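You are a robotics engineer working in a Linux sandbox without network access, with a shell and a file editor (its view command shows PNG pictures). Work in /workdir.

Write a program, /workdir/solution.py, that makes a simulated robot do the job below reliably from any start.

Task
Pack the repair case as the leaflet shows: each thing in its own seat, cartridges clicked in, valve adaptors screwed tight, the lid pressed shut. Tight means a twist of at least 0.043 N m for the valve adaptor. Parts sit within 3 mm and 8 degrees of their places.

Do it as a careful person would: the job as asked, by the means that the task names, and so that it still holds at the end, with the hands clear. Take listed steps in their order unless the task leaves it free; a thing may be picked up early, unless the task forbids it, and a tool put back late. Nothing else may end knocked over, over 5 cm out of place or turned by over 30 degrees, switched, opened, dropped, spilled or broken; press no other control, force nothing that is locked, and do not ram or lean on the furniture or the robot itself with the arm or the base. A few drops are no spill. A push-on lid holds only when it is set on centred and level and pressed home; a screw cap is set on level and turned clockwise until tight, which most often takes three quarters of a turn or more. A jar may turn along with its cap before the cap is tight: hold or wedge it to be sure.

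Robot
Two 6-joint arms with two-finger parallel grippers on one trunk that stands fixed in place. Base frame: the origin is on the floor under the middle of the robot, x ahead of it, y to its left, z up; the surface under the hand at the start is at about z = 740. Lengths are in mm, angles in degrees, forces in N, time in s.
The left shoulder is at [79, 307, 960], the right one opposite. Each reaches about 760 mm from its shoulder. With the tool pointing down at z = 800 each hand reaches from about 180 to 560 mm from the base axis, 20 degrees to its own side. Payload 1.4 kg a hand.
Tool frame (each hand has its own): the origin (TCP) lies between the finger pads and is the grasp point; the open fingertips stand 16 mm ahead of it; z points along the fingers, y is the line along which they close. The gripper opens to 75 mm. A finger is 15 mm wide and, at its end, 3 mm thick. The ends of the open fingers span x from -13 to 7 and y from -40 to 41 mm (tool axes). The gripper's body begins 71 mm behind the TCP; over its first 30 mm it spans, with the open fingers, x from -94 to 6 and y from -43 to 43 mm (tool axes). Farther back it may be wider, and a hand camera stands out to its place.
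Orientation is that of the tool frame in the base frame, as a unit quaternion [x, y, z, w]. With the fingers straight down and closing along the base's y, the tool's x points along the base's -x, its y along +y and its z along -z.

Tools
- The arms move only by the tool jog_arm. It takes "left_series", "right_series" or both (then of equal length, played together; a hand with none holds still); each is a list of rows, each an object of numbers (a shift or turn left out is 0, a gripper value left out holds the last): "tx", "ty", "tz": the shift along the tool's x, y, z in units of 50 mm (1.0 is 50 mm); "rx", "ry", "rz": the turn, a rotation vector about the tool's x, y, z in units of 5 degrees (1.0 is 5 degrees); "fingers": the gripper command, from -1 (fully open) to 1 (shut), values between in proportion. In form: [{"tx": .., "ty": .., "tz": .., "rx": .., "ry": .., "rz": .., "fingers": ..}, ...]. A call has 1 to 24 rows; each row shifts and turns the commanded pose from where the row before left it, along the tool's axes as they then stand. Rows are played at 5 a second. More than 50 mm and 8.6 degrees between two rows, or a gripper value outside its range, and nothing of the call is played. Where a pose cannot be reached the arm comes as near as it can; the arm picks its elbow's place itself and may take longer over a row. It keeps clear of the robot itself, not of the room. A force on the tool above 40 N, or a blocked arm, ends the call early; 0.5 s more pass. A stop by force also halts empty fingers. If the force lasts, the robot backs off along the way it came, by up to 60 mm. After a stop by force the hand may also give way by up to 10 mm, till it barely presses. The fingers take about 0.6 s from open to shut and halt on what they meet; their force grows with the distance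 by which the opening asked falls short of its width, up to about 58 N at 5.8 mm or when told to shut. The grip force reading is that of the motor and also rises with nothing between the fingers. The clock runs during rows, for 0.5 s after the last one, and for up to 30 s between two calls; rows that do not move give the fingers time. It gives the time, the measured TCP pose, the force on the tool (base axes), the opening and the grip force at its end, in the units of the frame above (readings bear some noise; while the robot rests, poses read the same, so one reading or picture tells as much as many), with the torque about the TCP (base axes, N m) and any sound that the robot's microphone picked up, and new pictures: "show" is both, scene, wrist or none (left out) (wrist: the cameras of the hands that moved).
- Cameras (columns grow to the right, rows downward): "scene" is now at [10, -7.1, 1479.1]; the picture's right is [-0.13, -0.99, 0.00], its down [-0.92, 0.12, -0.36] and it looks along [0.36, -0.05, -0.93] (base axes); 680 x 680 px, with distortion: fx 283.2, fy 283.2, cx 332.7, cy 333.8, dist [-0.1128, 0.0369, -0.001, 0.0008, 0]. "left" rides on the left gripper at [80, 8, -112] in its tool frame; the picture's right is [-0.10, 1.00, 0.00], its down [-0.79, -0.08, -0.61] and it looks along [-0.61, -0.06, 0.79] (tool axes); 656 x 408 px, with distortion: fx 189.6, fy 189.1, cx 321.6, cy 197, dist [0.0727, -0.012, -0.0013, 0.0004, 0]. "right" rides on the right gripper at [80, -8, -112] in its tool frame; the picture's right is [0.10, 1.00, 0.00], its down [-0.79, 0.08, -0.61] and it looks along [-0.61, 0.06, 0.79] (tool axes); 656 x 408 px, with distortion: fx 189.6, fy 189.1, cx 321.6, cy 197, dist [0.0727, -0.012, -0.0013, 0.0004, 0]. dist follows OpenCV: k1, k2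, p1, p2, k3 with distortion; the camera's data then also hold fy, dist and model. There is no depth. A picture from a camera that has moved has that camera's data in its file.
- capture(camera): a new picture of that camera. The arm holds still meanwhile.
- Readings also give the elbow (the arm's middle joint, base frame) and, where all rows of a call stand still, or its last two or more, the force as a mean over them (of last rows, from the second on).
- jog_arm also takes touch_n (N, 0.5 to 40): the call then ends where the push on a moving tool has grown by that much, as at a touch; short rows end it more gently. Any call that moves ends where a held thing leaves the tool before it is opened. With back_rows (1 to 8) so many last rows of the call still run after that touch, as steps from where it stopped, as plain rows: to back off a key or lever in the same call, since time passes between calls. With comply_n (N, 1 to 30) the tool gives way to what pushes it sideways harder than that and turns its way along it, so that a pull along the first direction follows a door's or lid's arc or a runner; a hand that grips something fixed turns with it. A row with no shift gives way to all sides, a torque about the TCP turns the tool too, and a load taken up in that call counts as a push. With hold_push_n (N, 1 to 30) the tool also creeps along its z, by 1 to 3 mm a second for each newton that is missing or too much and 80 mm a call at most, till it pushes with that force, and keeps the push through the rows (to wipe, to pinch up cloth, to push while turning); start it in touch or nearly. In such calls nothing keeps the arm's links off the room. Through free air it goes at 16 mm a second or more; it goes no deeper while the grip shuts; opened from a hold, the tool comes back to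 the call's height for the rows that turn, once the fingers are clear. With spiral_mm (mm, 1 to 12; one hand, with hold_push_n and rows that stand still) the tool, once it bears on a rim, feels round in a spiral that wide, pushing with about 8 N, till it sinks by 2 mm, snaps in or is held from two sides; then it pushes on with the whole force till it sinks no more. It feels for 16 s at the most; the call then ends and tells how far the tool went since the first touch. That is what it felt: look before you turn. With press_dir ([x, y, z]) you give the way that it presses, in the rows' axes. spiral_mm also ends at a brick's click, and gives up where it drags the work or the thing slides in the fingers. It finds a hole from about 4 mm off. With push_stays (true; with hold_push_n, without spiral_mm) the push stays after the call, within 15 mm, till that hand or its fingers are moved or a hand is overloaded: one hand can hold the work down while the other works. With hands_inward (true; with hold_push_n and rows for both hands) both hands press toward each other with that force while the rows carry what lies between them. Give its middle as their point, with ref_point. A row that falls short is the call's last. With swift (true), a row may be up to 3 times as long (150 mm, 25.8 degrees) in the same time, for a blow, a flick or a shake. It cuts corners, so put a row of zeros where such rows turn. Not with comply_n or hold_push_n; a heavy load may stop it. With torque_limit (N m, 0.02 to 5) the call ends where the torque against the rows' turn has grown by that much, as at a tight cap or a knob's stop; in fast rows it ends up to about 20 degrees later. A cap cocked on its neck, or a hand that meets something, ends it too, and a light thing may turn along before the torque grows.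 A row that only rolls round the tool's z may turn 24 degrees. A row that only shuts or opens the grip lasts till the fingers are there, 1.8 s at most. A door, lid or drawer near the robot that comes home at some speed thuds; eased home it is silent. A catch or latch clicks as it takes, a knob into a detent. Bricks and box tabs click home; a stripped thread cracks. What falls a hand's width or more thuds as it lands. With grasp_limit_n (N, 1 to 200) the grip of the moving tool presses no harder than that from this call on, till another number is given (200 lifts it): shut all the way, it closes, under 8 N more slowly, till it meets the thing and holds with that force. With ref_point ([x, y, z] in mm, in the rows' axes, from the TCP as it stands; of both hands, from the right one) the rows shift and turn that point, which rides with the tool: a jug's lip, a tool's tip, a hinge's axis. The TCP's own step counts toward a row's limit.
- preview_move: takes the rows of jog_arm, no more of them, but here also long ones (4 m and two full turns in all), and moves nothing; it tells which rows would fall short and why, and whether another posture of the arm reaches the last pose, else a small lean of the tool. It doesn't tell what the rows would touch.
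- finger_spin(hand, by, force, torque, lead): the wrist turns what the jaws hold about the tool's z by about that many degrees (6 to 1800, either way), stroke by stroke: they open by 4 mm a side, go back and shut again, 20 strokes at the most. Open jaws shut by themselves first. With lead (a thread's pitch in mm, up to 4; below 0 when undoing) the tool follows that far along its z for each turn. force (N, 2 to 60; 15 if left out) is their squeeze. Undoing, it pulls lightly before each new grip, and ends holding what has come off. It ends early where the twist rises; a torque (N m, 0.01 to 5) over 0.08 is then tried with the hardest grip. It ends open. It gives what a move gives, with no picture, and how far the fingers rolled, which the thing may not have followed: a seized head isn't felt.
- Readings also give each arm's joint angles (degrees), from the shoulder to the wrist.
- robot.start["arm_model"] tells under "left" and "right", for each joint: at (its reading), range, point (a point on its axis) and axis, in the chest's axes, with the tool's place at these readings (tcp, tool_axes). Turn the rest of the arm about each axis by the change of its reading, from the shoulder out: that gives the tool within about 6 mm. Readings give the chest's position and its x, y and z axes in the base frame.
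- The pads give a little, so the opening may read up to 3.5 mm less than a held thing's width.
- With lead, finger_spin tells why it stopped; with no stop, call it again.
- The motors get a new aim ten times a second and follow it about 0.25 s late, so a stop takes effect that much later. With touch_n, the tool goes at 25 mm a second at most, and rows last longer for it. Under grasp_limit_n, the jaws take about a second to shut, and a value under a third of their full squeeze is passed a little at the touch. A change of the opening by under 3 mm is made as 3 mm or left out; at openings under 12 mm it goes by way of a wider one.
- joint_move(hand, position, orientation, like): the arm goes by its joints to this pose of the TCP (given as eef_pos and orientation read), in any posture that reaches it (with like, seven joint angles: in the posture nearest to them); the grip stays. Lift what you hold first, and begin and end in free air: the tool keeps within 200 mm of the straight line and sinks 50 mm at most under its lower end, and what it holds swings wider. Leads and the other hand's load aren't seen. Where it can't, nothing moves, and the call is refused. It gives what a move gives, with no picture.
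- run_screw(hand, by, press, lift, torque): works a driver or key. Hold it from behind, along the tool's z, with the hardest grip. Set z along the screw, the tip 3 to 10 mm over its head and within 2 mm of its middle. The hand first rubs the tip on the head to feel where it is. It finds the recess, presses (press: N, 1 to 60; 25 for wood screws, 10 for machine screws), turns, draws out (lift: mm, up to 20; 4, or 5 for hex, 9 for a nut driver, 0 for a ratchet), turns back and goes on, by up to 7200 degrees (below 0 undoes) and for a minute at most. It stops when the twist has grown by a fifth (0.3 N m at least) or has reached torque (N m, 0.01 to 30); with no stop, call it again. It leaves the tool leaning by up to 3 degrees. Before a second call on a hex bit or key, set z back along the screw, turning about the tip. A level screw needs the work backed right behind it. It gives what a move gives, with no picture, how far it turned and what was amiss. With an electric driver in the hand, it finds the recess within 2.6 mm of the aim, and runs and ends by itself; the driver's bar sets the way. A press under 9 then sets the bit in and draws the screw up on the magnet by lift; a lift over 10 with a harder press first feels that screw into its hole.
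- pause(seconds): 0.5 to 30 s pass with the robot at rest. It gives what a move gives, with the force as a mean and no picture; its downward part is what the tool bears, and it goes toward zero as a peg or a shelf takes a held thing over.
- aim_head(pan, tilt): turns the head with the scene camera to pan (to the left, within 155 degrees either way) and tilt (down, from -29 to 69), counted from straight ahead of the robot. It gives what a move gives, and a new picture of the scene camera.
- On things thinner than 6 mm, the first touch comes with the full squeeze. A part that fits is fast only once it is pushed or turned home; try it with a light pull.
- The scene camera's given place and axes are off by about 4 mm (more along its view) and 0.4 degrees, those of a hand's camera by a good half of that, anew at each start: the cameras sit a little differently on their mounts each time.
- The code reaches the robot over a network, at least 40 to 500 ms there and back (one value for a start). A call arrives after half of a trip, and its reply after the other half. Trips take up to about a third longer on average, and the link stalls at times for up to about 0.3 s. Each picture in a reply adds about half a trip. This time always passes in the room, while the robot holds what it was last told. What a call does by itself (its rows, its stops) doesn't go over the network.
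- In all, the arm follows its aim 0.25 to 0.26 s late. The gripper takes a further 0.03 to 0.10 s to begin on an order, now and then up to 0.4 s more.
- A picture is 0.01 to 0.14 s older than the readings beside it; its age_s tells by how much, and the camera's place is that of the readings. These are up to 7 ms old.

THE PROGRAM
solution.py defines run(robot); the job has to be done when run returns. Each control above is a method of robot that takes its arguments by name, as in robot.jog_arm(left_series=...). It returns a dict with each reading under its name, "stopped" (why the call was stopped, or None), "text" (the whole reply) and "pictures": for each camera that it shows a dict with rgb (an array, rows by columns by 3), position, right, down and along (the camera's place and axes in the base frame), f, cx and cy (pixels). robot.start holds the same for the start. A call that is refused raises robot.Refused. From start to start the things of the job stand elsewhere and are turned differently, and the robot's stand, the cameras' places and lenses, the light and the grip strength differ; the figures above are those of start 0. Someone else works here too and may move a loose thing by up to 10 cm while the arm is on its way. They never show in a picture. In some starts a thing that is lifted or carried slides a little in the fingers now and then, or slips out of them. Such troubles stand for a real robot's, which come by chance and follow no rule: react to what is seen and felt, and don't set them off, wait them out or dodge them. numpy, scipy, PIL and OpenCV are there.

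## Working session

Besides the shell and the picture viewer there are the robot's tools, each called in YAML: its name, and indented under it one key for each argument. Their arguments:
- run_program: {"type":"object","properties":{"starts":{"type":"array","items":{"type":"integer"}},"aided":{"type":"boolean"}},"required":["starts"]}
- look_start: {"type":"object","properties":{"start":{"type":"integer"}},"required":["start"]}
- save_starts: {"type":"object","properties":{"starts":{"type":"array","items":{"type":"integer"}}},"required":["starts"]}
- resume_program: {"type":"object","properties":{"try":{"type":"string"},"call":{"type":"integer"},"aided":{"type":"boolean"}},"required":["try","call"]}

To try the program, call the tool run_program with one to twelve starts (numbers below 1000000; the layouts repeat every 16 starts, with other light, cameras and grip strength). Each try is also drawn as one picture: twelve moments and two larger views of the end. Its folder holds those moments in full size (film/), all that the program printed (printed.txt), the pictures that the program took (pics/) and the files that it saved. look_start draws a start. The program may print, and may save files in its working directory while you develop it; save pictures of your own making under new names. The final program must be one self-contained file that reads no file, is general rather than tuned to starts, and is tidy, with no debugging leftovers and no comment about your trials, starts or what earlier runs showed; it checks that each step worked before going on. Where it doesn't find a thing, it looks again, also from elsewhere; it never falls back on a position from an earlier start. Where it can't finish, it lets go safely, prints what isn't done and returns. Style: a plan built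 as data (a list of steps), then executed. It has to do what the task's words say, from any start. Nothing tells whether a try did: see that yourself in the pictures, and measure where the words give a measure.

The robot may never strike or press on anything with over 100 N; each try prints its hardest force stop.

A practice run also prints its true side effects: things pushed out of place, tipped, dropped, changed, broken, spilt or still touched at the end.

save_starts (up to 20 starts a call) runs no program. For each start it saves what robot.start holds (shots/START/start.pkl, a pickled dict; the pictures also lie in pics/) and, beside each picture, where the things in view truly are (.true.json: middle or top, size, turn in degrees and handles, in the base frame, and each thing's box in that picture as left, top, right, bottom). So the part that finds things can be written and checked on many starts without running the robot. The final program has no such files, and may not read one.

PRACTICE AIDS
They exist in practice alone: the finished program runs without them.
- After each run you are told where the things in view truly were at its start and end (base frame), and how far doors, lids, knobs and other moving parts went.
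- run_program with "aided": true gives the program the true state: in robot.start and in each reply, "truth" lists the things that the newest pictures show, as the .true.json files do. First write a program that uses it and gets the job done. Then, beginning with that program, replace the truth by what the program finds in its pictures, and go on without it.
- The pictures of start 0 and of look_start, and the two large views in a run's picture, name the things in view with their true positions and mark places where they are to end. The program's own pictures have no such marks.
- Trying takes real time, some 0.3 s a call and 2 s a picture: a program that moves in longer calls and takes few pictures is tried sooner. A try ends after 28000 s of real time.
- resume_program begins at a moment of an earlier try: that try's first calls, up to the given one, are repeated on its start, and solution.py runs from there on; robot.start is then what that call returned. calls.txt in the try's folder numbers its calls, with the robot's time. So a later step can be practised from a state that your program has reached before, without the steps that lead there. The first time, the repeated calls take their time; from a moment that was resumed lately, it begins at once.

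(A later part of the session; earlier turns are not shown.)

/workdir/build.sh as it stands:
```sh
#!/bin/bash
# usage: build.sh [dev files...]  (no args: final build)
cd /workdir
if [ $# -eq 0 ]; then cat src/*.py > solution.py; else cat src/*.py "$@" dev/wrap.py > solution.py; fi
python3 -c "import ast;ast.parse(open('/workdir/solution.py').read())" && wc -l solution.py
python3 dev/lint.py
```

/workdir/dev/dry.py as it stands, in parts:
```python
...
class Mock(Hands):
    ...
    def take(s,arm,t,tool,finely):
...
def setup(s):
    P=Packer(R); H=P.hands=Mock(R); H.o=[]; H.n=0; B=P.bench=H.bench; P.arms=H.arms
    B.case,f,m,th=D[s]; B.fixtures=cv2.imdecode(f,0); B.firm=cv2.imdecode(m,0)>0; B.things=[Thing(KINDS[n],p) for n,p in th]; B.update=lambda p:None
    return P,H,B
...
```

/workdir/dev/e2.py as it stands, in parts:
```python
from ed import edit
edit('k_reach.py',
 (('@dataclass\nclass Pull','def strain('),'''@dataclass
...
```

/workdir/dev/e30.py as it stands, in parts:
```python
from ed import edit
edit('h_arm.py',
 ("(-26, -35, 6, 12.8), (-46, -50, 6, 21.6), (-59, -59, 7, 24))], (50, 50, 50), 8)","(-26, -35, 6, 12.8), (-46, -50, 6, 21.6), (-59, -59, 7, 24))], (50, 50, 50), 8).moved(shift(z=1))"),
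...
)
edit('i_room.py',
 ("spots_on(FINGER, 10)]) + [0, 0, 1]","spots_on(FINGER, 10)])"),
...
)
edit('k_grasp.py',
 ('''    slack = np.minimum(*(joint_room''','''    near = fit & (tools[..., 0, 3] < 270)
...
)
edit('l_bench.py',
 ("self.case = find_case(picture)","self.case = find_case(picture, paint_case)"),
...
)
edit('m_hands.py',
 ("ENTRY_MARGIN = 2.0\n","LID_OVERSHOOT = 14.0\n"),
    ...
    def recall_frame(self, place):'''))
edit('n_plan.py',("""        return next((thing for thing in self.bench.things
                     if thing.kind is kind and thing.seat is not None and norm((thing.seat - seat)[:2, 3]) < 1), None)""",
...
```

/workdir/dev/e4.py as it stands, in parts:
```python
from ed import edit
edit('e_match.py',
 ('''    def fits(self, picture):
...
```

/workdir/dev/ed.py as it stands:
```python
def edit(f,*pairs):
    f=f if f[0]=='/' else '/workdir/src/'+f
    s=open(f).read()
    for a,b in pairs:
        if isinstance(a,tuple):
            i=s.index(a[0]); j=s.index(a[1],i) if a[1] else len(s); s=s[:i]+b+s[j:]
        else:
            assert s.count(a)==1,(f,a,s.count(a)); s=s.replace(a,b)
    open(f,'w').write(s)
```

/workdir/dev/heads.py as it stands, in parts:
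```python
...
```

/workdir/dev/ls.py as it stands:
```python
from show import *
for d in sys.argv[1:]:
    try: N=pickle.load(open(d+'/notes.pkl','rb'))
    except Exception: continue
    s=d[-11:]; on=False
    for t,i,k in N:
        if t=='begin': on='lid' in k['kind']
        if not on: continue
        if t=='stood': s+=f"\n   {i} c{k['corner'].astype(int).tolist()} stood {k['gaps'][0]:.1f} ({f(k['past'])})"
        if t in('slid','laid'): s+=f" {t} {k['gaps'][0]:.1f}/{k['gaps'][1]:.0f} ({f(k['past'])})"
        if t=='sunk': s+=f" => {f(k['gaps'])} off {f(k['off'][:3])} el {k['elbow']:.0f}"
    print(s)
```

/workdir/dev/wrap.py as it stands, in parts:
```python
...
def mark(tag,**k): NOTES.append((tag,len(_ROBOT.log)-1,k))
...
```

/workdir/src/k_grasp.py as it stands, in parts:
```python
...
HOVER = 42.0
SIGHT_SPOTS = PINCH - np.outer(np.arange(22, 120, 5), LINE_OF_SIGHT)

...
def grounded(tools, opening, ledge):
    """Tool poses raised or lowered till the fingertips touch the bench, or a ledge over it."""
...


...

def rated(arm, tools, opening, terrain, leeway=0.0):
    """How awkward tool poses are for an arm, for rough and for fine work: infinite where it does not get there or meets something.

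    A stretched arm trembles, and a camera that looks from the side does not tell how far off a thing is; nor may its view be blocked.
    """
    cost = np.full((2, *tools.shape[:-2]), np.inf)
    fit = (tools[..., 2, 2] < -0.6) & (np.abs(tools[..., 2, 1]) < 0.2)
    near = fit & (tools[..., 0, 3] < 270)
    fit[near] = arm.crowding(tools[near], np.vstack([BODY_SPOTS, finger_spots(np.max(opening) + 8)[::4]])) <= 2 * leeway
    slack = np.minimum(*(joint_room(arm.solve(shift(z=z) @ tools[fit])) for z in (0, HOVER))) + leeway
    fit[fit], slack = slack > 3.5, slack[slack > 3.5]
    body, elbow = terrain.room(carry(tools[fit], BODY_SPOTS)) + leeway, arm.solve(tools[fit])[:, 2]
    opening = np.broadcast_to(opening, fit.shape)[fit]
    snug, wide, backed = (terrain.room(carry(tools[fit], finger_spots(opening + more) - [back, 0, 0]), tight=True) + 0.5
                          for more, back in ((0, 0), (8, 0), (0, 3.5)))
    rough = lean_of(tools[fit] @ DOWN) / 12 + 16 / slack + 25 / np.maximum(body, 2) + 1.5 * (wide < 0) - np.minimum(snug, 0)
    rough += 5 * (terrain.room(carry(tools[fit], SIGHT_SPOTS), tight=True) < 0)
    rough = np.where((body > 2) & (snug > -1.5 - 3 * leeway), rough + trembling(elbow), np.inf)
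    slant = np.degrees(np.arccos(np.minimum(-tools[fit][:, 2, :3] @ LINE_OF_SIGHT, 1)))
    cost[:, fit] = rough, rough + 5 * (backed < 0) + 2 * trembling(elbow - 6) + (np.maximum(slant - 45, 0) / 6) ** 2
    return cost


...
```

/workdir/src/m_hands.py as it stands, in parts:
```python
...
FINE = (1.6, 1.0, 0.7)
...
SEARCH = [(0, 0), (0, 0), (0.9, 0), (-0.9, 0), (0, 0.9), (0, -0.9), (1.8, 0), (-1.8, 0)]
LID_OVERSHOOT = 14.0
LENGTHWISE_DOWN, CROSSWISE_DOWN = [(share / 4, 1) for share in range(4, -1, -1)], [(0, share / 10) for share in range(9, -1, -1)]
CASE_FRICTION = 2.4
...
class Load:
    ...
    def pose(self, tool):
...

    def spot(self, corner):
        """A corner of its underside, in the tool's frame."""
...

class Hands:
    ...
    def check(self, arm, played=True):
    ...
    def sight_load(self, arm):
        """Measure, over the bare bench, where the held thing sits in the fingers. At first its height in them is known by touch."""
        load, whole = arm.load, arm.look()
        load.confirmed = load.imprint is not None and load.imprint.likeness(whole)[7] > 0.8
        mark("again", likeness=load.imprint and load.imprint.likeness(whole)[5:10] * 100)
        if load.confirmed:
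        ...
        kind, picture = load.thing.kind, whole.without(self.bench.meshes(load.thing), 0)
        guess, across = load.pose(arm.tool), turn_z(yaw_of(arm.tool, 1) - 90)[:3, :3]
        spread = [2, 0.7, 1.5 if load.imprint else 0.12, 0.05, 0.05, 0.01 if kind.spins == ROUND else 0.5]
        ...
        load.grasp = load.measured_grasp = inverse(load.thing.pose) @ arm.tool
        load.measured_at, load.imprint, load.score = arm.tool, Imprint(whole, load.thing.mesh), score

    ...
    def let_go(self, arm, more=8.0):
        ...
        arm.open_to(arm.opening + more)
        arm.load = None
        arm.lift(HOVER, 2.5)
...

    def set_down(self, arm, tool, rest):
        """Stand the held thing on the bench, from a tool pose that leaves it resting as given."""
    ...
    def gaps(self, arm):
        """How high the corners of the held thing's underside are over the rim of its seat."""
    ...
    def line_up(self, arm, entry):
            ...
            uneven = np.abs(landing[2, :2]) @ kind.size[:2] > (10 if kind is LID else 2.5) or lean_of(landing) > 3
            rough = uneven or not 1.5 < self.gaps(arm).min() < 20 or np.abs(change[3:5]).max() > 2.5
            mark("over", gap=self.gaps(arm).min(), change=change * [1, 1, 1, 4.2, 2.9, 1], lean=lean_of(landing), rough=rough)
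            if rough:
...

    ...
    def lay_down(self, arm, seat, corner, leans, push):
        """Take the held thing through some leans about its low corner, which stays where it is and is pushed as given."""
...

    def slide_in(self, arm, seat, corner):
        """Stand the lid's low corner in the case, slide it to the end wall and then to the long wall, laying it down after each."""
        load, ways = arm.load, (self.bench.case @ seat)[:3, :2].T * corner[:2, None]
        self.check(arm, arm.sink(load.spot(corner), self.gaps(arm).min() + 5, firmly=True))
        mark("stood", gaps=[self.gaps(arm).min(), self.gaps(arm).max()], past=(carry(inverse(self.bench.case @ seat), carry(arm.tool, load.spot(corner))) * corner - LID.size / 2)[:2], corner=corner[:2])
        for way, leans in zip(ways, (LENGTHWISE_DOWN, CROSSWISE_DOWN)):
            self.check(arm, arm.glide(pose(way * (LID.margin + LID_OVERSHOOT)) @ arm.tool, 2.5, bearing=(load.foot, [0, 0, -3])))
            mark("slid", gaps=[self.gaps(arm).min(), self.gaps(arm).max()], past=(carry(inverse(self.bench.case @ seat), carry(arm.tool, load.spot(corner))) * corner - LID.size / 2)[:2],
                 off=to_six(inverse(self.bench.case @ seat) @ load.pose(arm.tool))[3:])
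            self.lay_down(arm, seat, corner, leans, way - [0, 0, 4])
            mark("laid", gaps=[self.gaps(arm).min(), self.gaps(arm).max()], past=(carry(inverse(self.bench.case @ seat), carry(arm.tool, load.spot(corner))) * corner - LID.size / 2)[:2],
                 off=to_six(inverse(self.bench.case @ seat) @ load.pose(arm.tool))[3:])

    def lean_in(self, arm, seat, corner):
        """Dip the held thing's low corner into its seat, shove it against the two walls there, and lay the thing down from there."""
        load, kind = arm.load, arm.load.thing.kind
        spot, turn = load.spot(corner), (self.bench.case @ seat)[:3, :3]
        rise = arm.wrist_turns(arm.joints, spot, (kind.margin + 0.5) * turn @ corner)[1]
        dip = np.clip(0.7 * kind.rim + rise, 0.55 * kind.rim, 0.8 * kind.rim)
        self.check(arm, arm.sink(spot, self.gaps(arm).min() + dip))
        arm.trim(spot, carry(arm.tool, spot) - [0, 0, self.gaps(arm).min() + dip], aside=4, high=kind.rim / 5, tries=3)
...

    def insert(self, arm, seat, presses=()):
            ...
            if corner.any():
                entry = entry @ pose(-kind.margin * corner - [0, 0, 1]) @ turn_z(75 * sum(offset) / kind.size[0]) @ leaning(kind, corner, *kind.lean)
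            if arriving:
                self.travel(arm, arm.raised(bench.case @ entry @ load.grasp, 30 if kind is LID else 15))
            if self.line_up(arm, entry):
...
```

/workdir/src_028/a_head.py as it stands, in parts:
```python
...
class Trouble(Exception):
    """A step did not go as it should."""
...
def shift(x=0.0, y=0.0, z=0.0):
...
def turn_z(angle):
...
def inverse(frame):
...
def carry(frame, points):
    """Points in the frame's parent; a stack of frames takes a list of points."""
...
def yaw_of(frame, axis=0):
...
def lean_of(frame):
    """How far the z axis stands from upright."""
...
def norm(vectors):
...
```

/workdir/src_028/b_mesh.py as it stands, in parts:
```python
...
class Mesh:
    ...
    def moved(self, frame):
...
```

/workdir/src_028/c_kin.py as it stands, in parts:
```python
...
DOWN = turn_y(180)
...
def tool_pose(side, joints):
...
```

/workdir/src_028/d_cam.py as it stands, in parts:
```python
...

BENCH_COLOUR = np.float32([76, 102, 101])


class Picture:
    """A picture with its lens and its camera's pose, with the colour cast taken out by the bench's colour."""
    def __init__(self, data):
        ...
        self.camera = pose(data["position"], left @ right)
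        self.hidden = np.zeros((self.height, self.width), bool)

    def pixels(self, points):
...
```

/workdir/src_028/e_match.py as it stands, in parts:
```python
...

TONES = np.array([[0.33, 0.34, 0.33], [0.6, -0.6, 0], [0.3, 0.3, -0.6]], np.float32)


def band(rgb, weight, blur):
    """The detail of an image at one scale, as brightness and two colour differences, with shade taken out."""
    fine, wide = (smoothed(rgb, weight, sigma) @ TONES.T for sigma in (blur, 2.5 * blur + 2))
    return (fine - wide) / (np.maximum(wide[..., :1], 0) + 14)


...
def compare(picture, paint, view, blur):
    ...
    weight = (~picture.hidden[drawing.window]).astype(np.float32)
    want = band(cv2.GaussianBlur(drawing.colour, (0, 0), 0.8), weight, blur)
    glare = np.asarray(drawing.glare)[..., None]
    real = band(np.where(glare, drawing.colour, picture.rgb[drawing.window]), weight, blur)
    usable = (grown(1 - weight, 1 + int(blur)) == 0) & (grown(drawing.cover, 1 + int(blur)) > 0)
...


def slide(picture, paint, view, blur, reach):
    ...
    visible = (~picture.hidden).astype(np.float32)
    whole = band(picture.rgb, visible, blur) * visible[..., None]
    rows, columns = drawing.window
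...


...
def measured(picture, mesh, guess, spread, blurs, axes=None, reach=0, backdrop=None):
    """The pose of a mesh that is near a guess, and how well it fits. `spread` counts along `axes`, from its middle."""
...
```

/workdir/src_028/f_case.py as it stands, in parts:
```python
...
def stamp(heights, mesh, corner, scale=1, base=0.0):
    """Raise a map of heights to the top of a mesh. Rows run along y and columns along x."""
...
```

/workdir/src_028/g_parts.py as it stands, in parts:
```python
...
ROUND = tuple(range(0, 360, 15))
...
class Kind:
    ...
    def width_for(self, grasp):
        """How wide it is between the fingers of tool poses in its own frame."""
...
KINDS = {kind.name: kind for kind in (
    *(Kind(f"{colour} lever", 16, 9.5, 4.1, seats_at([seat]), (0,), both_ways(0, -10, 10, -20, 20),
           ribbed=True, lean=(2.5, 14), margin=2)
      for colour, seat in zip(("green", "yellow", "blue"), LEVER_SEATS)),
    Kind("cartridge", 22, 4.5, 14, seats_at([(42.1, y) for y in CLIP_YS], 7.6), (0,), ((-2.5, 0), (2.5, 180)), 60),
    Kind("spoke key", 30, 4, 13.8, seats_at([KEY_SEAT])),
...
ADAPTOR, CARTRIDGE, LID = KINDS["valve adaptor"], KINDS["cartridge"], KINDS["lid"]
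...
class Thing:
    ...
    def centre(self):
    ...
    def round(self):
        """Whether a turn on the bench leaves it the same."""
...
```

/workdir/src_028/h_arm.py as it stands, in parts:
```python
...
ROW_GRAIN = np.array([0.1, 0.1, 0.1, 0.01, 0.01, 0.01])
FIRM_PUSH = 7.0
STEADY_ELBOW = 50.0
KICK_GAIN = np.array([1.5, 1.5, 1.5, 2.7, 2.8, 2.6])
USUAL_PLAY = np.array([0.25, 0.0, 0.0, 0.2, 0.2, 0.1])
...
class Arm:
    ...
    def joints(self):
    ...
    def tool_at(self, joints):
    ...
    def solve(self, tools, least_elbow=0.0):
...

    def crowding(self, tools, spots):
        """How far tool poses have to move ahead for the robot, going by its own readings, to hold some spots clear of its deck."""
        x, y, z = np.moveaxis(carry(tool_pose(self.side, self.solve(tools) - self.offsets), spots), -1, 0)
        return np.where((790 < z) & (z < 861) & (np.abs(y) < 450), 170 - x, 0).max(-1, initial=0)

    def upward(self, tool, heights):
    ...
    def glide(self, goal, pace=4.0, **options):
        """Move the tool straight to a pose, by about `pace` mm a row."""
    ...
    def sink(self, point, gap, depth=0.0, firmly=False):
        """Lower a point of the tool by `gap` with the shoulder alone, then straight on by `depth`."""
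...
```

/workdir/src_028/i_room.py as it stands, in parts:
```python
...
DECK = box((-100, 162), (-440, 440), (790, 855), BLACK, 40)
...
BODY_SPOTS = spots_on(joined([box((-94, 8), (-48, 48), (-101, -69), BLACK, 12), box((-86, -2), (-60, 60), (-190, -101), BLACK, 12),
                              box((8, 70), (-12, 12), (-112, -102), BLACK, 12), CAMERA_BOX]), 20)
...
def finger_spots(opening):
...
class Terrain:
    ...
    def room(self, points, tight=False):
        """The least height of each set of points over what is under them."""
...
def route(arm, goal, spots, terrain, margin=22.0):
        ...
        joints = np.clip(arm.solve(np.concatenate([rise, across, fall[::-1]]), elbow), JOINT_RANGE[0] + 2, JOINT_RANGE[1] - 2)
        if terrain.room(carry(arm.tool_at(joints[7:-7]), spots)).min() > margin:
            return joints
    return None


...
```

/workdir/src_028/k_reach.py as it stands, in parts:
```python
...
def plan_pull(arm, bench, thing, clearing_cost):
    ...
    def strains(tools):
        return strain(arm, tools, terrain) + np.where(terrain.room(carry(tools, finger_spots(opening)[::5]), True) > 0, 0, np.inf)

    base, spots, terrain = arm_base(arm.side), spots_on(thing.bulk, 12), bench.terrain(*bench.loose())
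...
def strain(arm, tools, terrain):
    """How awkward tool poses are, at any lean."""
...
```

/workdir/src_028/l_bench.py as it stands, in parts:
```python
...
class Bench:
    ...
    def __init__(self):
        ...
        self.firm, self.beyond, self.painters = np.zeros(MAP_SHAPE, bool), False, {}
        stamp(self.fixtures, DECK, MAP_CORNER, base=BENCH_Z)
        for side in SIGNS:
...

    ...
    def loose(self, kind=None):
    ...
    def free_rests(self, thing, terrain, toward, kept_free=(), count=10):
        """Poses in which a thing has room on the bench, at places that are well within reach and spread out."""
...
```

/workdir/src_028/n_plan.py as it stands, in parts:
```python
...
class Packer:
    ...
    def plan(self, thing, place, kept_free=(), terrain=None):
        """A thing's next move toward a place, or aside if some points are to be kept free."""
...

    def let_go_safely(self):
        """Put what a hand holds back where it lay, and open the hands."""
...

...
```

```bash
cd /workdir/dev; python3 - <<'E'
from ed import edit
edit('h_arm.py',
('''    def crowding(self, tools, spots):
        """How far tool poses have to move ahead for the robot, going by its own readings, to hold some spots clear of its deck."""
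        x, y, z = np.moveaxis(carry(tool_pose(self.side, self.solve(tools) - self.offsets), spots), -1, 0)
        return np.where((790 < z) & (z < 861) & (np.abs(y) < 450), 170 - x, 0).max(-1, initial=0)
''','''    def crowding(self, tools, spots, margin=AIM_LEAD):
        """How far tool poses have to move ahead for the robot, going by its own readings, to hold some spots clear of its deck."""
        x, y, z = np.moveaxis(carry(tool_pose(self.side, self.solve(tools) - self.offsets), spots), -1, 0)
        return np.where((np.abs(z - 826) < 35 + margin / 2) & (np.abs(y) < 450 + margin), 170 + margin - x, 0).max(-1, initial=0)
'''),
('FIRM_PUSH = 7.0\n','FIRM_PUSH = 7.0\nAIM_LEAD = 14.0\n'))
edit('i_room.py',
('''        if terrain.room(carry(arm.tool_at(joints[7:-7]), spots)).min() > margin:
''','''        tools = arm.tool_at(joints[7:-7])
        if terrain.room(carry(tools, spots)).min() > margin and arm.crowding(tools, spots).max() < 3:
'''))
edit('l_bench.py',('stamp(self.fixtures, DECK, MAP','stamp(self.fixtures, DECK.moved(shift(-14)), MAP'))
edit('k_grasp.py',
('np.arange(22, 120, 5)','np.arange(22, 145, 5)'),
('''def rated(arm''','''def sight_cost(tools, terrain):
    """The cost of a thing, or of the deck, between the hand's camera and its fingertips."""
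    line = carry(tools, SIGHT_SPOTS)
    return 5 * (terrain.room(line, tight=True) < 0) + 9 * ((line[..., 0] < 170) & (line[..., 2] < 862) & (np.abs(line[..., 1]) < 450)).any(-1)


def rated(arm'''),
('''; nor may its view be blocked.''','.'),
('''    near = fit & (tools[..., 0, 3] < 270)
    fit[near] = arm.crowding(tools[near], np.vstack([BODY_SPOTS, finger_spots(np.max(opening) + 8)[::4]])) <= 2 * leeway
''','''    near, crowded = fit & (tools[..., 0, 3] < 290), np.zeros(fit.shape)
    hand = np.vstack([BODY_SPOTS, finger_spots(np.max(opening) + 8)[::4]])
    fit[near], crowded[near] = arm.crowding(tools[near], hand, 0) <= 2 * leeway, arm.crowding(tools[near], hand)
'''),
('''    rough += 5 * (terrain.room(carry(tools[fit], SIGHT_SPOTS), tight=True) < 0)
''','''    rough += sight_cost(tools[fit], terrain) + np.minimum(crowded[fit] / 4, 3)
'''))
edit('k_reach.py',
('''        return strain(arm, tools, terrain) + np.where(terrain.room(carry(tools, finger_spots(opening)[::5]), True) > 0, 0, np.inf)
''','''        cost = np.where(terrain.room(carry(tools, finger_spots(opening)[::5]), True) > 0, strain(arm, tools, terrain), np.inf)
        fit = np.isfinite(cost)
        cost[fit] += sight_cost(tools[fit], terrain) + arm.crowding(tools[fit], finger_spots(opening)[::5])
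        return cost
'''))
edit('d_cam.py',
('''        self.hidden = np.zeros((self.height, self.width), bool)
''','''        self.hidden, self.tones = np.zeros((self.height, self.width), bool), TONES
'''),
('BENCH_COLOUR = np.float32([76, 102, 101])\n','BENCH_COLOUR = np.float32([76, 102, 101])\nTONES = np.float32([[0.33, 0.34, 0.33], [0.6, -0.6, 0], [0.3, 0.3, -0.6]])\nVIVID_TONES = TONES * np.float32([[1], [3], [3]])\n'))
edit('e_match.py',
('''TONES = np.array([[0.33, 0.34, 0.33], [0.6, -0.6, 0], [0.3, 0.3, -0.6]], np.float32)


def band(rgb, weight, blur):''','def band(rgb, weight, blur, tones=TONES):'),
('@ TONES.T for sigma','@ tones.T for sigma'),
('(0, 0), 0.8), weight, blur)','(0, 0), 0.8), weight, blur, picture.tones)'),
('picture.rgb[drawing.window]), weight, blur)','picture.rgb[drawing.window]), weight, blur, picture.tones)'),
('band(picture.rgb, visible, blur)','band(picture.rgb, visible, blur, picture.tones)'))
edit('m_hands.py',
(('        guess, across = load.pose(arm.tool), turn_z','        load.measured_at, load.imprint'),
'''        guess, across, picture.tones = load.pose(arm.tool), turn_z(yaw_of(arm.tool, 1) - 90)[:3, :3], VIVID_TONES
        spread = [2, 0.7, 1.5 if load.imprint else 0.12, 0.05, 0.05, 0.01 if kind.spins == ROUND else 0.5]
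        found, score = measured(picture, kind.mesh, guess, spread, FINE, across)
        if score < 0.3:
            fits = (measured(picture, kind.mesh, pose(step * across[:, 0]) @ guess, spread, FINE, across) for step in (-7, -3.5, 3.5, 7))
            found, score = max((found, score), *fits, key=lambda fit: fit[1])
        mark("load", side=arm.side, kind=kind.name, guess=guess, found=found, score=score, camera=picture.camera, tool=arm.tool)
        if score < 0.2 or load.imprint and (score < load.score - 0.1 or norm((found - guess)[:3, 3]) > 4):
            raise Trouble(f"the {kind.name} has slipped in the fingers")
        load.thing.pose = found
        load.grasp = load.measured_grasp = inverse(found) @ arm.tool
'''),
('LID_OVERSHOOT = 14.0\n','LID_OVERSHOOT, LID_HEADROOM = 14.0, 7.0\n'),
('''            rough = uneven or not 1.5 < self.gaps(arm).min() < 20 or np.abs(change[3:5]).max() > 2.5
''','''            over = (load.pose(arm.tool) - target)[2, 3]
            rough = uneven or self.gaps(arm).min() < 1.5 or not 0 < over < 20 or np.abs(change[3:5]).max() > 2.5
'''),
('''                entry = entry @ pose(-kind.margin * corner - [0, 0, 1]) @''','''                entry = entry @ pose(-kind.margin * corner + [0, 0, LID_HEADROOM if kind is LID else -1]) @'''),
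('''30 if kind is LID else 15))''','''22 if kind is LID else 15))'''),
(('    def slide_in','    def lean_in'),
'''    def slide_in(self, arm, seat, corner):
        """Stand the lid's low corner in the case, slide it to the end wall and then to the long wall, laying it down after each.
        It stops where the corner stands on something or has gone over a wall."""
        def beyond():
            return (carry(inverse(self.bench.case @ seat) @ arm.tool, load.spot(corner)) * corner - LID.size / 2)[:2]

        load, ways = arm.load, (self.bench.case @ seat)[:3, :2].T * corner[:2, None]
        self.check(arm, arm.sink(load.spot(corner), self.gaps(arm).min() - LID_HEADROOM, LID_HEADROOM + 6, firmly=True))
        mark("stood", gaps=[self.gaps(arm).min(), self.gaps(arm).max()], past=beyond(), corner=corner[:2])
        for way, leans in zip(ways, (LENGTHWISE_DOWN, CROSSWISE_DOWN)):
            if self.gaps(arm).min() > -4.5:
                return
            self.check(arm, arm.glide(pose(way * (LID.margin + LID_OVERSHOOT)) @ arm.tool, 2.5, bearing=(load.foot, [0, 0, -3])))
            mark("slid", gaps=[self.gaps(arm).min(), self.gaps(arm).max()], past=beyond())
            if beyond().max() > 7:
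                return
            self.lay_down(arm, seat, corner, leans, way - [0, 0, 4])
            mark("laid", gaps=[self.gaps(arm).min(), self.gaps(arm).max()], past=beyond())

'''))
edit('n_plan.py',
(('    def let_go_safely','            arm.load = None'),
'''    def put_by(self, arm):
        """Set the held thing down where that is easiest: where it lay, or on a free place."""
        load, kind, terrain = arm.load, arm.load.thing.kind, self.bench.terrain(arm.load.thing)
        rests = np.array([load.origin, *self.bench.free_rests(load.thing, terrain, load.origin[:3, 3])])
        tools = rests[:, None] @ turn_z(np.array(kind.spins)) @ load.grasp
        cost = rated(arm, grounded(tools, kind.width, kind.ledge), kind.width_for(load.grasp) + 12, terrain, 1)[0]
        rest, spin = np.unravel_index((cost + norm((rests - load.origin)[:, None, :2, 3]) / 100).argmin(), cost.shape)
        self.hands.set_down(arm, tools[rest, spin], rests[rest])

    def let_go_safely(self):
        """Set down what a hand holds, and open the hands."""
        for arm in self.arms:
            load = arm.load
            if load and load.thing.seat is None and arm.opening > 0.6 * load.opening:
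                try:
                    self.put_by(arm)
                except Trouble as trouble:
                    print(f"While setting down the {load.thing.kind.name}: {trouble}")
'''))
E
cd ..; ./build.sh dev/yrun.py; cd dev; (python3 dry.py 0 1 2 3 4 5 6 7 > /tmp/d1 &  python3 dry.py 8 9 10 11 12 13 14 15 >/tmp/d2; wait); cat /tmp/d1 /tmp/d2
```

```text
2663 solution.py
attr? self ground 919
attr? self level 989
attr? self ground 918
attr? self level 943
0 30s n=31 gre:l38> gre:r0 yel:l0> yel:r0 blu:l0> blu:r0 car:r8 car:r8 key:l30> key:r0 tin:r0 tap:l38> tap:r0 pad:r0 pad:l0> pad:r0 ada:r0> ada:r30> ada:r0~15 ada:r23> ada:r30> ada:r0~15 cel:r0 cel:r30> cel:r0 hea:r0 cha:l0> cha:r0 pot:r0 PULLlid[ 626. -624.]r52/52[-129.  -18.] lid:r30> lid:r0
1 19s n=30 hea:l0> pad:l0> DRAGr0[-69.  22.   0.] PULLgre[761. 143.]l64/52[-80. 102.] gre:l45> gre:r0 yel:l0> yel:r8 blu:l8> blu:l0> blu:r8 car:r8 car:r8 key:l45> key:r8 tin:l0> tin:r8 tap:l0> tap:r8 pad:r0 pad:r45> pad:r0 ada:r30> ada:r0~15 ada:r30> ada:r0~15 cel:l0 cel:l0 hea:r0 cha:l0/62 pot:l8/62 lid:r0
2 33s n=31 tap:l0> hea:l0> DRAGl0[-16.  97. -12.] gre:l30> gre:l0 PULLyel[792. 212.]l64/49[-130.   -7.] yel:l45> yel:l0 blu:l0/59 car:r0> car:r15 car:r38> car:r8 key:l23> key:l0 tin:l0 tap:l0 pad:l0 pad:l0 ada:r45> ada:r0~15 ada:r0> ada:r30> ada:r0~15 cel:l0> cel:r0 PULLcel[819. 334.]l76/34[-130.    0.] cel:l38> cel:r0 hea:l0 cha:l0 pot:l45> pot:r0 lid:r15
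3 17s n=27 cel:l0> tap:l0> car:l0> pad:l8> DRAGr0[-84.  64.  12.] gre:l0> gre:l0/61 yel:l38> yel:r0 blu:l8> blu:l0 car:l8 car:r0/62 key:l0 tin:l15 tap:l0/57 pad:l0 pad:l0 ada:r30> ada:l0~15 ada:r23> ada:l0~15 cel:l0 cel:l0 hea:l0 cha:l8 pot:l0 lid:r0
4 52s n=35 cel:l0> cha:l0> hea:l0> blu:l0> tin:l0> key:l0> pad:l8> yel:l8> pad:l30> DRAGr0[-149.  195.    0.] gre:l8 yel:l0 blu:l0 car:r0> car:l23 car:r0> car:l23 key:l0 tin:l0/58 tap:l38> tap:l8/52 pad:l8 pad:l0/61 ada:r0> ada:l45> ada:l0~15 ada:r15> ada:l45> ada:l0~15 cel:l0 cel:l0 hea:l0 cha:l0 PULLpot[794. 317.]l72/52[-130.    0.] pot:l38> pot:l0 PULLlid[ 651. -413.]r40/54[-130.    0.] lid:r45/45
5 49s n=31 pot:r0> blu:l0> cha:r0> hea:l0> key:l23> ada:r45> DRAGr0[-65. 122. -12.] gre:l38> gre:l0 yel:l8> yel:l0 blu:l0 car:r8/59 car:r8 key:l0 tin:l0 tap:l0 pad:l0 pad:l53> pad:l0 ada:r0~15 ada:r30> ada:r0~14 cel:l0> cel:r0 cel:l0> cel:r0 hea:l0/61 cha:r0 pot:r0 lid:r30> lid:r8/59
6 32s n=30 key:l0> cha:l0> tin:l0> pot:l0> pad:l15> DRAGl0[-31. 193.   0.] gre:l15 yel:l0 blu:l0 car:r0> car:l8 car:r0> car:l8 key:l0 tin:l0 tap:l0 pad:l0 pad:l0 ada:r30> ada:l0~15 ada:r30> ada:l0~14 cel:l30> cel:l0 cel:l38> cel:l0 hea:l0 cha:l0 pot:l0 lid:r23> lid:l0
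7 17s n=23 gre:l0 yel:l0 blu:l0 car:r0/54 car:r37> car:r8 key:l0 tin:l0 tap:l0 pad:l0 pad:l8 ada:r30> ada:r0~15 ada:r0> ada:l45> ada:r0~15 cel:l0 cel:l0 hea:l0 cha:r15 pot:l37> pot:l0 lid:r8
8 17s n=26 tin:l0> tap:l0> key:l0> pad:l8> DRAGr0[-54. 133. -24.] gre:l30> gre:l0 yel:l0 blu:l0/60 car:r8 car:r0 key:l0 tin:l0 tap:l0 pad:r0 pad:l8 ada:r45> ada:r0~15 ada:r0> ada:r30> ada:r0~15 cel:l0/61 cel:l0 hea:l0 cha:l0 pot:l0 lid:r15
9 19s n=28 PULLgre[697. 140.]l44/54[-92.  92.] gre:l15> gre:r0 yel:l0> yel:r0 blu:l0> blu:r0 car:r8 car:r8 key:r0 tin:r0 tap:l23> tap:r0 pad:r8 pad:l38> pad:r0 ada:r45> ada:r0~15 ada:r38> ada:r0~15 cel:r0 cel:l0> cel:r0 hea:r8 cha:r23> cha:r0 pot:r0 lid:r30> lid:r0
10 21s n=26 hea:r0> ada:r30> DRAGl0[ -9.  -0. -12.] gre:l8> gre:l0 yel:l0 blu:l0/60 car:r8 car:r8> car:r8 key:l0 tin:l0 tap:l15 pad:l0 pad:l30> pad:l0/56 ada:r0~15 ada:r23> ada:r0~15 cel:l0> cel:r0 cel:l38> cel:r0 hea:r0 cha:l0/58 pot:l0 lid:r0
11 31s n=27 gre:r8 yel:l15/57 blu:l0> blu:r0 car:r8 car:r8 key:r0 tin:l0 tap:l0 pad:r0 pad:l0> pad:r0 ada:r0> ada:r30> ada:r0~15 ada:r0> ada:r30> ada:r0~15 cel:r8 cel:l0> cel:r0 hea:l0> hea:r0 cha:l23> cha:r0 pot:r0 lid:r15
12 25s n=30 hea:l0> pad:l0> pad:l0> DRAGr0[-90. 163.   0.] gre:l0 yel:l0 blu:l0 car:r0> car:l8 car:r0> car:r8 key:l8 tin:r30> tin:r0 tap:l23> tap:l0 pad:l0 pad:l0 ada:r0~15 ada:r45> ada:r0~15 cel:l0/59 cel:l8> cel:l37> cel:r0 hea:l0 cha:r38> cha:r0 pot:l0 lid:r38> lid:r8
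13 27s n=24 gre:l0/60 yel:l8/60 blu:l15/59 car:r0 car:r0 key:l0 tin:l8 tap:r0 pad:l15/56 pad:l45> pad:r0 ada:r30> ada:r0~15 ada:r30> ada:r0~15 cel:l0> cel:r0 cel:l0> cel:r0 hea:r0 cha:l23> cha:r0 pot:r0 lid:r0
14 31s n=28 tap:r0> car:r0> ada:r0> DRAGr0[-157.  -13.    0.] gre:l37> gre:r8 PULLyel[687. 209.]l40/54[-113.   65.] yel:l0> yel:r8 blu:l0> blu:r8 car:r8 car:r8 !!lay in spoke key: the spoke key does not show!! tin:r8 tap:r0 pad:l0> pad:r0 pad:l15> pad:r0/58 ada:r38> ada:r0~15 ada:r23> ada:r0~15 cel:l0 cel:l0 hea:l0/60 cha:l0/60 pot:l8/61 lid:r45> lid:r0
15 26s n=31 cha:l0> hea:r0> ada:r30> DRAGr0[-79. -27.  24.] gre:l38> gre:r8 yel:l0> yel:r0 blu:l0> blu:r0 car:r8 car:r8 key:r0 tin:l0> tin:r0 tap:l0> tap:r0 pad:l0> pad:r0 pad:r38> pad:r0 ada:r0~15 ada:r38> ada:r0~15 cel:l0 cel:l38> cel:l0 hea:r0 cha:l0 pot:l0 lid:r45> lid:r0
```

```bash
cd /workdir/dev; cat > /tmp/t7.py <<'E'
from dry import *
P,H,B=setup(7)
print([(t.kind.name,t.centre.round().tolist()) for t in B.things if t.centre[0]<260])
B.things=[t for t in B.things if t.kind.name in('chalk','glue pot')]
for name,y in(('chalk',9),('glue pot',391)):
  for x in (165,170,175,183,192):
    t=B.loose(KINDS[name])[0]; t.pose=shift(x,y,740)
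    m=P.plan(t,B.case@t.kind.seats[0])
    print(name,x,m and (m.arm.side,round(m.cost,1),m.leave is None,round(lean_of(m.take@DOWN)),round(yaw_of(m.take)),(m.take@m.arm.mount)[:3,3],m.arm.solve(m.take)))
E
PYTHONPATH=. python3 /tmp/t7.py
```

```text
Traceback (most recent call last):
  File "/tmp/t7.py", line 1, in <module>
    from dry import *
  File "/workdir/dev/dry.py", line 3, in <module>
    G=load_src(); globals().update(G); np.set_printoptions(precision=0,suppress=True)
  File "/workdir/dev/env.py", line 9, in load_src
    exec(compile(open(f).read(),f,'exec'),m.__dict__)
    ~~~~^^^^^^^^^^^^^^^^^^^^^^^^^^^^^^^^^^^^^^^^^^^^^
  File "/workdir/src/a_head.py", line 11, in <module>
    import cv2
ModuleNotFoundError: No module named 'cv2'
```

```bash
cd /workdir/dev; cp /tmp/t7.py t7.py; python3 t7.py
```

```text
[('brake pad', [238.0, 510.0, 748.0]), ('brake pad', [220.0, 298.0, 748.0]), ('cartridge', [190.0, -481.0, 751.0]), ('cartridge', [209.0, -265.0, 751.0]), ('glue pot', [177.0, 391.0, 756.0]), ('lamp cell', [178.0, 480.0, 755.0]), ('chalk', [175.0, 9.0, 755.0])]
chalk 165 None
chalk 170 None
chalk 175 ('right', np.float64(24.5), True, 8, 180, array([110.,  -0., 890.]), array([ 60.,  36., 110.,  37.,  84.,  60.]))
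chalk 183 ('right', np.float64(16.1), False, 30, 165, array([171.,   3., 905.]), array([ 49.,  46., 103.,  45.,  63.,  60.]))
chalk 192 ('right', np.float64(13.6), True, 23, 165, array([162.,   8., 903.]), array([ 50.,  43., 105.,  42.,  70.,  63.]))
glue pot 165 None
glue pot 170 None
glue pot 175 ('left', np.float64(18.5), False, 37, 180, array([184., 399., 905.]), array([-20.,  42., 124.,  49., 102., -16.]))
glue pot 183 ('left', np.float64(15.9), False, 30, 180, array([173., 399., 905.]), array([-20.,  36., 128.,  44., 100., -18.]))
glue pot 192 ('left', np.float64(13.9), True, 23, -165, array([162., 392., 902.]), array([-27.,  31., 130.,  40.,  94., -11.]))
```

```bash
cd /workdir/dev; python3 - <<'E'
from ed import edit
edit('/workdir/dev/dry.py',("B.firm=cv2.imdecode(m,0)>0;","B.firm=cv2.imdecode(m,0)>0; w=B.fixtures[:,249:264]; w[w==115]=0;"))
edit('k_grasp.py',("+ 9 * ((line","+ 30 * ((line"))
E
python3 t7.py
```

```text
[('brake pad', [238.0, 510.0, 748.0]), ('brake pad', [220.0, 298.0, 748.0]), ('cartridge', [190.0, -481.0, 751.0]), ('cartridge', [209.0, -265.0, 751.0]), ('glue pot', [177.0, 391.0, 756.0]), ('lamp cell', [178.0, 480.0, 755.0]), ('chalk', [175.0, 9.0, 755.0])]
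chalk 165 ('right', np.float64(47.6), False, 30, 180, array([155.,  -0., 905.]), array([53., 50., 96., 53., 66., 49.]))
chalk 170 ('right', np.float64(46.4), False, 30, 180, array([160.,  -0., 905.]), array([53., 50., 95., 54., 67., 49.]))
chalk 175 ('right', np.float64(43.8), True, 8, 180, array([110.,  -0., 890.]), array([ 60.,  36., 110.,  37.,  84.,  60.]))
chalk 183 ('right', np.float64(16.1), False, 30, 165, array([171.,   3., 905.]), array([ 49.,  46., 103.,  45.,  63.,  60.]))
chalk 192 ('right', np.float64(13.4), True, 23, 165, array([162.,   8., 903.]), array([ 50.,  43., 105.,  42.,  70.,  63.]))
glue pot 165 ('left', np.float64(47.4), False, 30, 180, array([155., 399., 905.]), array([-22.,  34., 133.,  41., 101., -19.]))
glue pot 170 ('left', np.float64(18.5), False, 37, 180, array([179., 399., 905.]), array([-20.,  42., 125.,  49., 102., -16.]))
glue pot 175 ('left', np.float64(18.5), False, 37, 165, array([186., 397., 905.]), array([-12.,  40., 128.,  45., 106., -22.]))
glue pot 183 ('left', np.float64(15.9), False, 30, 165, array([175., 402., 905.]), array([-14.,  34., 132.,  40., 104., -25.]))
glue pot 192 ('left', np.float64(13.6), True, 23, -165, array([162., 392., 902.]), array([-27.,  31., 130.,  40.,  94., -11.]))
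```

```bash
cd /workdir/dev; python3 - <<'E'
from ed import edit
edit('k_grasp.py',(("    return 5 * (terrain.room(line","\n\n\ndef rated"),
'''    behind = np.where((line[..., 2] < 858) & (np.abs(line[..., 1]) < 450), 171 - line[..., 0], 0).max(-1)
    return 5 * (terrain.room(line, tight=True) < 0) + np.clip(2 * behind, 0, 40)'''))
E
python3 t7.py; python3 dry.py 7 3
```

```text
[('brake pad', [238.0, 510.0, 748.0]), ('brake pad', [220.0, 298.0, 748.0]), ('cartridge', [190.0, -481.0, 751.0]), ('cartridge', [209.0, -265.0, 751.0]), ('glue pot', [177.0, 391.0, 756.0]), ('lamp cell', [178.0, 480.0, 755.0]), ('chalk', [175.0, 9.0, 755.0])]
chalk 165 ('right', np.float64(44.6), False, 30, 180, array([155.,  -0., 905.]), array([53., 50., 96., 53., 66., 49.]))
chalk 170 ('right', np.float64(33.4), False, 30, 180, array([160.,  -0., 905.]), array([53., 50., 95., 54., 67., 49.]))
chalk 175 ('right', np.float64(23.0), False, 30, 165, array([163.,   3., 905.]), array([ 50.,  45., 105.,  43.,  63.,  61.]))
chalk 183 ('right', np.float64(16.1), False, 30, 165, array([171.,   3., 905.]), array([ 49.,  46., 103.,  45.,  63.,  60.]))
chalk 192 ('right', np.float64(13.4), True, 23, 165, array([162.,   8., 903.]), array([ 50.,  43., 105.,  42.,  70.,  63.]))
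glue pot 165 ('left', np.float64(28.0), False, 37, 180, array([174., 399., 905.]), array([-20.,  41., 127.,  48., 102., -16.]))
glue pot 170 ('left', np.float64(18.5), False, 37, 180, array([179., 399., 905.]), array([-20.,  42., 125.,  49., 102., -16.]))
glue pot 175 ('left', np.float64(18.5), False, 37, 165, array([186., 397., 905.]), array([-12.,  40., 128.,  45., 106., -22.]))
glue pot 183 ('left', np.float64(15.9), False, 30, 165, array([175., 402., 905.]), array([-14.,  34., 132.,  40., 104., -25.]))
glue pot 192 ('left', np.float64(13.6), True, 23, -165, array([162., 392., 902.]), array([-27.,  31., 130.,  40.,  94., -11.]))
7 18s n=24 gre:l0 yel:l0 blu:l0 car:r0/54 car:r30> car:r8 key:l0 tin:l0 tap:l0 pad:l0 pad:l8 ada:r30> ada:r0~15 ada:r0> ada:l45> ada:r0~15 cel:l0 cel:l0 hea:l0 cha:l30> cha:r0 pot:l37> pot:l0 lid:r8
3 17s n=27 cel:l0> tap:l0> pad:l8> car:l0> DRAGr0[-84.  64.  12.] gre:l0> gre:l0/61 yel:l38> yel:r0 blu:l8> blu:l0 car:l8 car:r8 key:l0 tin:l15 tap:l0/57 pad:l0 pad:l0 ada:r30> ada:l0~15 ada:r23> ada:l0~15 cel:l0 cel:l0 hea:l0 cha:l8 pot:l0 lid:r0
```

```bash
cd /workdir; ./build.sh dev/yrun.py; cat dev/yrun.py
```

```text
2664 solution.py
attr? self ground 919
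attr? self level 989
attr? self ground 918
attr? self level 943


# ================= dev: go on after failed steps
import traceback as _tb2
ONLY = None
def run(robot):
    packer = Packer(robot)
    for step in PLAN:
        if len(robot.log) > 1650: print('BUDGET', step.text); break
        if ONLY and not any(w in step.text for w in ONLY): continue
        try:
            ok = packer.carry_out(step)
            if not ok:
                print('FAILED', step.text); packer.recover(step)
        except Exception:
            print('CRASH', step.text, _tb2.format_exc()[-700:])
            try: packer.recover(step)
            except Exception: print('CRASH2', _tb2.format_exc()[-400:])
        mark('state', things=np.array([[list(KINDS).index(t.kind.name), *t.centre, t.seat is not None] for t in packer.bench.things]).reshape(-1, 5), case=packer.bench.case)
```

run_program:
  starts: [39,27,28,29]
  aided: true

```text
start 39: the program ran to its end; ended at 2663 s after 1081 calls; force stops 0; side effects: none; picture: runs/029_start39/film.png
truly, at the start (base frame, mm): repair case middle [326.0, 82.0, 751.0], turned -88.0 degrees; tyre lever middle [466.0, 353.0, 746.0], turned -114.0 degrees; tyre lever middle [358.0, 374.0, 746.0], turned 118.0 degrees; tyre lever middle [414.0, 530.0, 746.0], turned 15.0 degrees; rim tape middle [279.0, 383.0, 748.0], turned 68.0 degrees; patch tin middle [466.0, 154.0, 749.0], turned 57.0 degrees; round spoke key middle [475.0, 224.0, 746.0], turned -74.0 degrees; brake pad middle [233.0, 508.0, 747.0], turned 162.0 degrees; brake pad middle [217.0, 297.0, 747.0], turned -130.0 degrees; glue pot middle [177.0, 391.0, 755.0], turned 96.0 degrees; marking chalk middle [175.0, 9.0, 755.0], turned 38.0 degrees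; inflator head middle [415.0, 268.0, 755.0], turned 127.0 degrees; lamp cell middle [545.0, 362.0, 755.0], turned -4.0 degrees; lamp cell middle [178.0, 480.0, 755.0], turned -47.0 degrees; gas cartridge middle [209.0, -265.0, 751.0], turned -69.0 degrees; gas cartridge middle [190.0, -481.0, 751.0], turned -176.0 degrees
truly, at the end (base frame, mm): repair case middle [325.0, 81.0, 751.0], turned -89.0 degrees; tyre lever middle [383.0, 159.0, 752.0], turned -88.0 degrees; tyre lever middle [351.0, 158.0, 752.0], turned -89.0 degrees; tyre lever middle [321.0, 157.0, 752.0], turned -89.0 degrees; rim tape middle [270.0, 188.0, 754.0], turned -5.0 degrees; patch tin middle [272.0, 133.0, 755.0], turned -91.0 degrees; round spoke key middle [271.0, 82.0, 752.0], turned 124.0 degrees; brake pad middle [275.0, 45.0, 753.0], turned 91.0 degrees; brake pad middle [276.0, 19.0, 753.0], turned -89.0 degrees; glue pot middle [266.0, -13.0, 761.0], turned -157.0 degrees; marking chalk middle [265.0, -44.0, 761.0], turned -111.0 degrees; inflator head middle [306.0, -10.0, 761.0], turned 98.0 degrees; lamp cell middle [392.0, -35.0, 761.0], turned -48.0 degrees; lamp cell middle [364.0, -35.0, 761.0], turned 89.0 degrees; gas cartridge middle [345.0, 40.0, 759.0], turned -88.0 degrees; gas cartridge middle [383.0, 42.0, 759.0], turned -88.0 degrees
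stand in chalk: the chalk has slipped in the fingers
real 2653 cpu 174

start 27: the program ran to its end; ended at 2831 s after 1033 calls; force stops 0; side effects: none; picture: runs/029_start27/film.png
truly, at the start (base frame, mm): repair case middle [380.0, -153.0, 751.0], turned -93.0 degrees; tyre lever middle [278.0, 275.0, 746.0], turned -30.0 degrees; tyre lever middle [423.0, 114.0, 746.0], turned 3.0 degrees; tyre lever middle [533.0, -87.0, 746.0], turned 101.0 degrees; rim tape middle [564.0, 312.0, 748.0], turned 156.0 degrees; patch tin middle [447.0, 58.0, 749.0], turned -118.0 degrees; round spoke key middle [235.0, -42.0, 746.0], turned -104.0 degrees; brake pad middle [435.0, 255.0, 747.0], turned -144.0 degrees; brake pad middle [327.0, 92.0, 747.0], turned -123.0 degrees; glue pot middle [267.0, 48.0, 755.0], turned 3.0 degrees; marking chalk middle [587.0, 128.0, 755.0], turned 21.0 degrees; inflator head middle [429.0, 312.0, 755.0], turned -150.0 degrees; lamp cell middle [226.0, 92.0, 755.0], turned 27.0 degrees; lamp cell middle [556.0, 234.0, 755.0], turned -77.0 degrees; gas cartridge middle [230.0, -213.0, 751.0], turned -120.0 degrees; gas cartridge middle [342.0, -452.0, 751.0], turned 83.0 degrees
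truly, at the end (base frame, mm): repair case middle [355.0, -92.0, 751.0], turned -116.0 degrees; tyre lever middle [443.0, -50.0, 752.0], turned -116.0 degrees; tyre lever middle [414.0, -36.0, 752.0], turned -116.0 degrees; tyre lever middle [386.0, -22.0, 752.0], turned -116.0 degrees; rim tape middle [356.0, 28.0, 754.0], turned 85.0 degrees; patch tin middle [332.0, -22.0, 755.0], turned 52.0 degrees; round spoke key middle [307.0, -66.0, 752.0], turned -85.0 degrees; brake pad middle [283.0, -125.0, 753.0], turned -116.0 degrees; brake pad middle [294.0, -101.0, 753.0], turned 64.0 degrees; glue pot middle [260.0, -150.0, 761.0], turned -7.0 degrees; marking chalk middle [245.0, -177.0, 761.0], turned -124.0 degrees; inflator head middle [295.0, -165.0, 761.0], turned -27.0 degrees; lamp cell middle [361.0, -226.0, 761.0], turned -104.0 degrees; lamp cell middle [336.0, -214.0, 761.0], turned 108.0 degrees; gas cartridge middle [387.0, -156.0, 759.0], turned -116.0 degrees; gas cartridge middle [354.0, -138.0, 759.0], turned -116.0 degrees
real 2689 cpu 151

start 28: the program ran to its end; ended at 2830 s after 1104 calls; force stops 0; side effects: none; picture: runs/029_start28/film.png
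truly, at the start (base frame, mm): repair case middle [440.0, -100.0, 751.0], turned -90.0 degrees; tyre lever middle [406.0, 425.0, 746.0], turned -137.0 degrees; tyre lever middle [346.0, 282.0, 746.0], turned 5.0 degrees; tyre lever middle [497.0, 273.0, 746.0], turned -93.0 degrees; rim tape middle [599.0, 407.0, 748.0], turned -153.0 degrees; patch tin middle [614.0, -119.0, 749.0], turned -101.0 degrees; round spoke key middle [568.0, 121.0, 746.0], turned 176.0 degrees; brake pad middle [475.0, 88.0, 747.0], turned 109.0 degrees; brake pad middle [310.0, 107.0, 747.0], turned -140.0 degrees; glue pot middle [493.0, 172.0, 755.0], turned 20.0 degrees; marking chalk middle [618.0, -49.0, 755.0], turned 157.0 degrees; inflator head middle [383.0, 94.0, 755.0], turned -173.0 degrees; lamp cell middle [550.0, 314.0, 755.0], turned 107.0 degrees; lamp cell middle [560.0, 234.0, 755.0], turned 86.0 degrees; gas cartridge middle [319.0, -352.0, 751.0], turned -59.0 degrees; gas cartridge middle [355.0, -531.0, 751.0], turned -50.0 degrees
truly, at the end (base frame, mm): repair case middle [369.0, -88.0, 751.0], turned -90.0 degrees; tyre lever middle [428.0, -13.0, 752.0], turned -90.0 degrees; tyre lever middle [398.0, -13.0, 752.0], turned -90.0 degrees; tyre lever middle [366.0, -13.0, 752.0], turned -90.0 degrees; rim tape middle [317.0, 20.0, 754.0], turned 103.0 degrees; patch tin middle [317.0, -37.0, 755.0], turned 137.0 degrees; round spoke key middle [315.0, -86.0, 752.0], turned 39.0 degrees; brake pad middle [319.0, -151.0, 753.0], turned -90.0 degrees; brake pad middle [318.0, -124.0, 753.0], turned 90.0 degrees; glue pot middle [309.0, -182.0, 761.0], turned -85.0 degrees; marking chalk middle [307.0, -212.0, 761.0], turned -55.0 degrees; inflator head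 middle [348.0, -180.0, 761.0], turned -24.0 degrees; lamp cell middle [433.0, -206.0, 761.0], turned 64.0 degrees; lamp cell middle [406.0, -207.0, 761.0], turned 179.0 degrees; gas cartridge middle [388.0, -130.0, 759.0], turned -90.0 degrees; gas cartridge middle [426.0, -130.0, 759.0], turned -90.0 degrees
screw on valve adaptor 2: the fingers missed the valve adaptor
real 2664 cpu 162

start 29: the program ran to its end; ended at 2367 s after 1012 calls; force stops 0; side effects: none; picture: runs/029_start29/film.png
truly, at the start (base frame, mm): repair case middle [390.0, -100.0, 751.0], turned -90.0 degrees; tyre lever middle [478.0, 356.0, 746.0], turned 0.0 degrees; tyre lever middle [322.0, 207.0, 746.0], turned 24.0 degrees; tyre lever middle [500.0, 240.0, 746.0], turned -3.0 degrees; rim tape middle [535.0, -128.0, 748.0], turned -87.0 degrees; patch tin middle [573.0, 179.0, 749.0], turned -99.0 degrees; round spoke key middle [415.0, 298.0, 746.0], turned -50.0 degrees; brake pad middle [390.0, 120.0, 747.0], turned -130.0 degrees; glue pot middle [284.0, 99.0, 755.0], turned 36.0 degrees; marking chalk middle [551.0, 17.0, 755.0], turned 32.0 degrees; inflator head middle [245.0, -47.0, 755.0], turned -78.0 degrees; lamp cell middle [307.0, 393.0, 755.0], turned 121.0 degrees; lamp cell middle [490.0, 76.0, 755.0], turned -26.0 degrees; gas cartridge middle [300.0, -413.0, 751.0], turned 70.0 degrees; gas cartridge middle [298.0, -527.0, 751.0], turned -173.0 degrees; valve adaptor middle [214.0, -428.0, 747.0], turned 75.0 degrees
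truly, at the end (base frame, mm): repair case middle [360.0, -79.0, 751.0], turned -91.0 degrees; tyre lever middle [420.0, -4.0, 752.0], turned -91.0 degrees; tyre lever middle [389.0, -4.0, 752.0], turned -91.0 degrees; tyre lever middle [358.0, -4.0, 752.0], turned -91.0 degrees; rim tape middle [310.0, 30.0, 754.0], turned -29.0 degrees; patch tin middle [309.0, -26.0, 755.0], turned -115.0 degrees; round spoke key middle [305.0, -76.0, 752.0], turned 85.0 degrees; brake pad middle [308.0, -140.0, 753.0], turned 90.0 degrees; brake pad middle [308.0, -114.0, 753.0], turned -91.0 degrees; glue pot middle [298.0, -171.0, 761.0], turned -25.0 degrees; marking chalk middle [295.0, -202.0, 761.0], turned 2.0 degrees; inflator head middle [337.0, -171.0, 761.0], turned 85.0 degrees; lamp cell middle [395.0, -198.0, 761.0], turned 44.0 degrees; lamp cell middle [421.0, -198.0, 761.0], turned -146.0 degrees; gas cartridge middle [378.0, -121.0, 759.0], turned -91.0 degrees; gas cartridge middle [416.0, -122.0, 759.0], turned -91.0 degrees
real 2375 cpu 146
```

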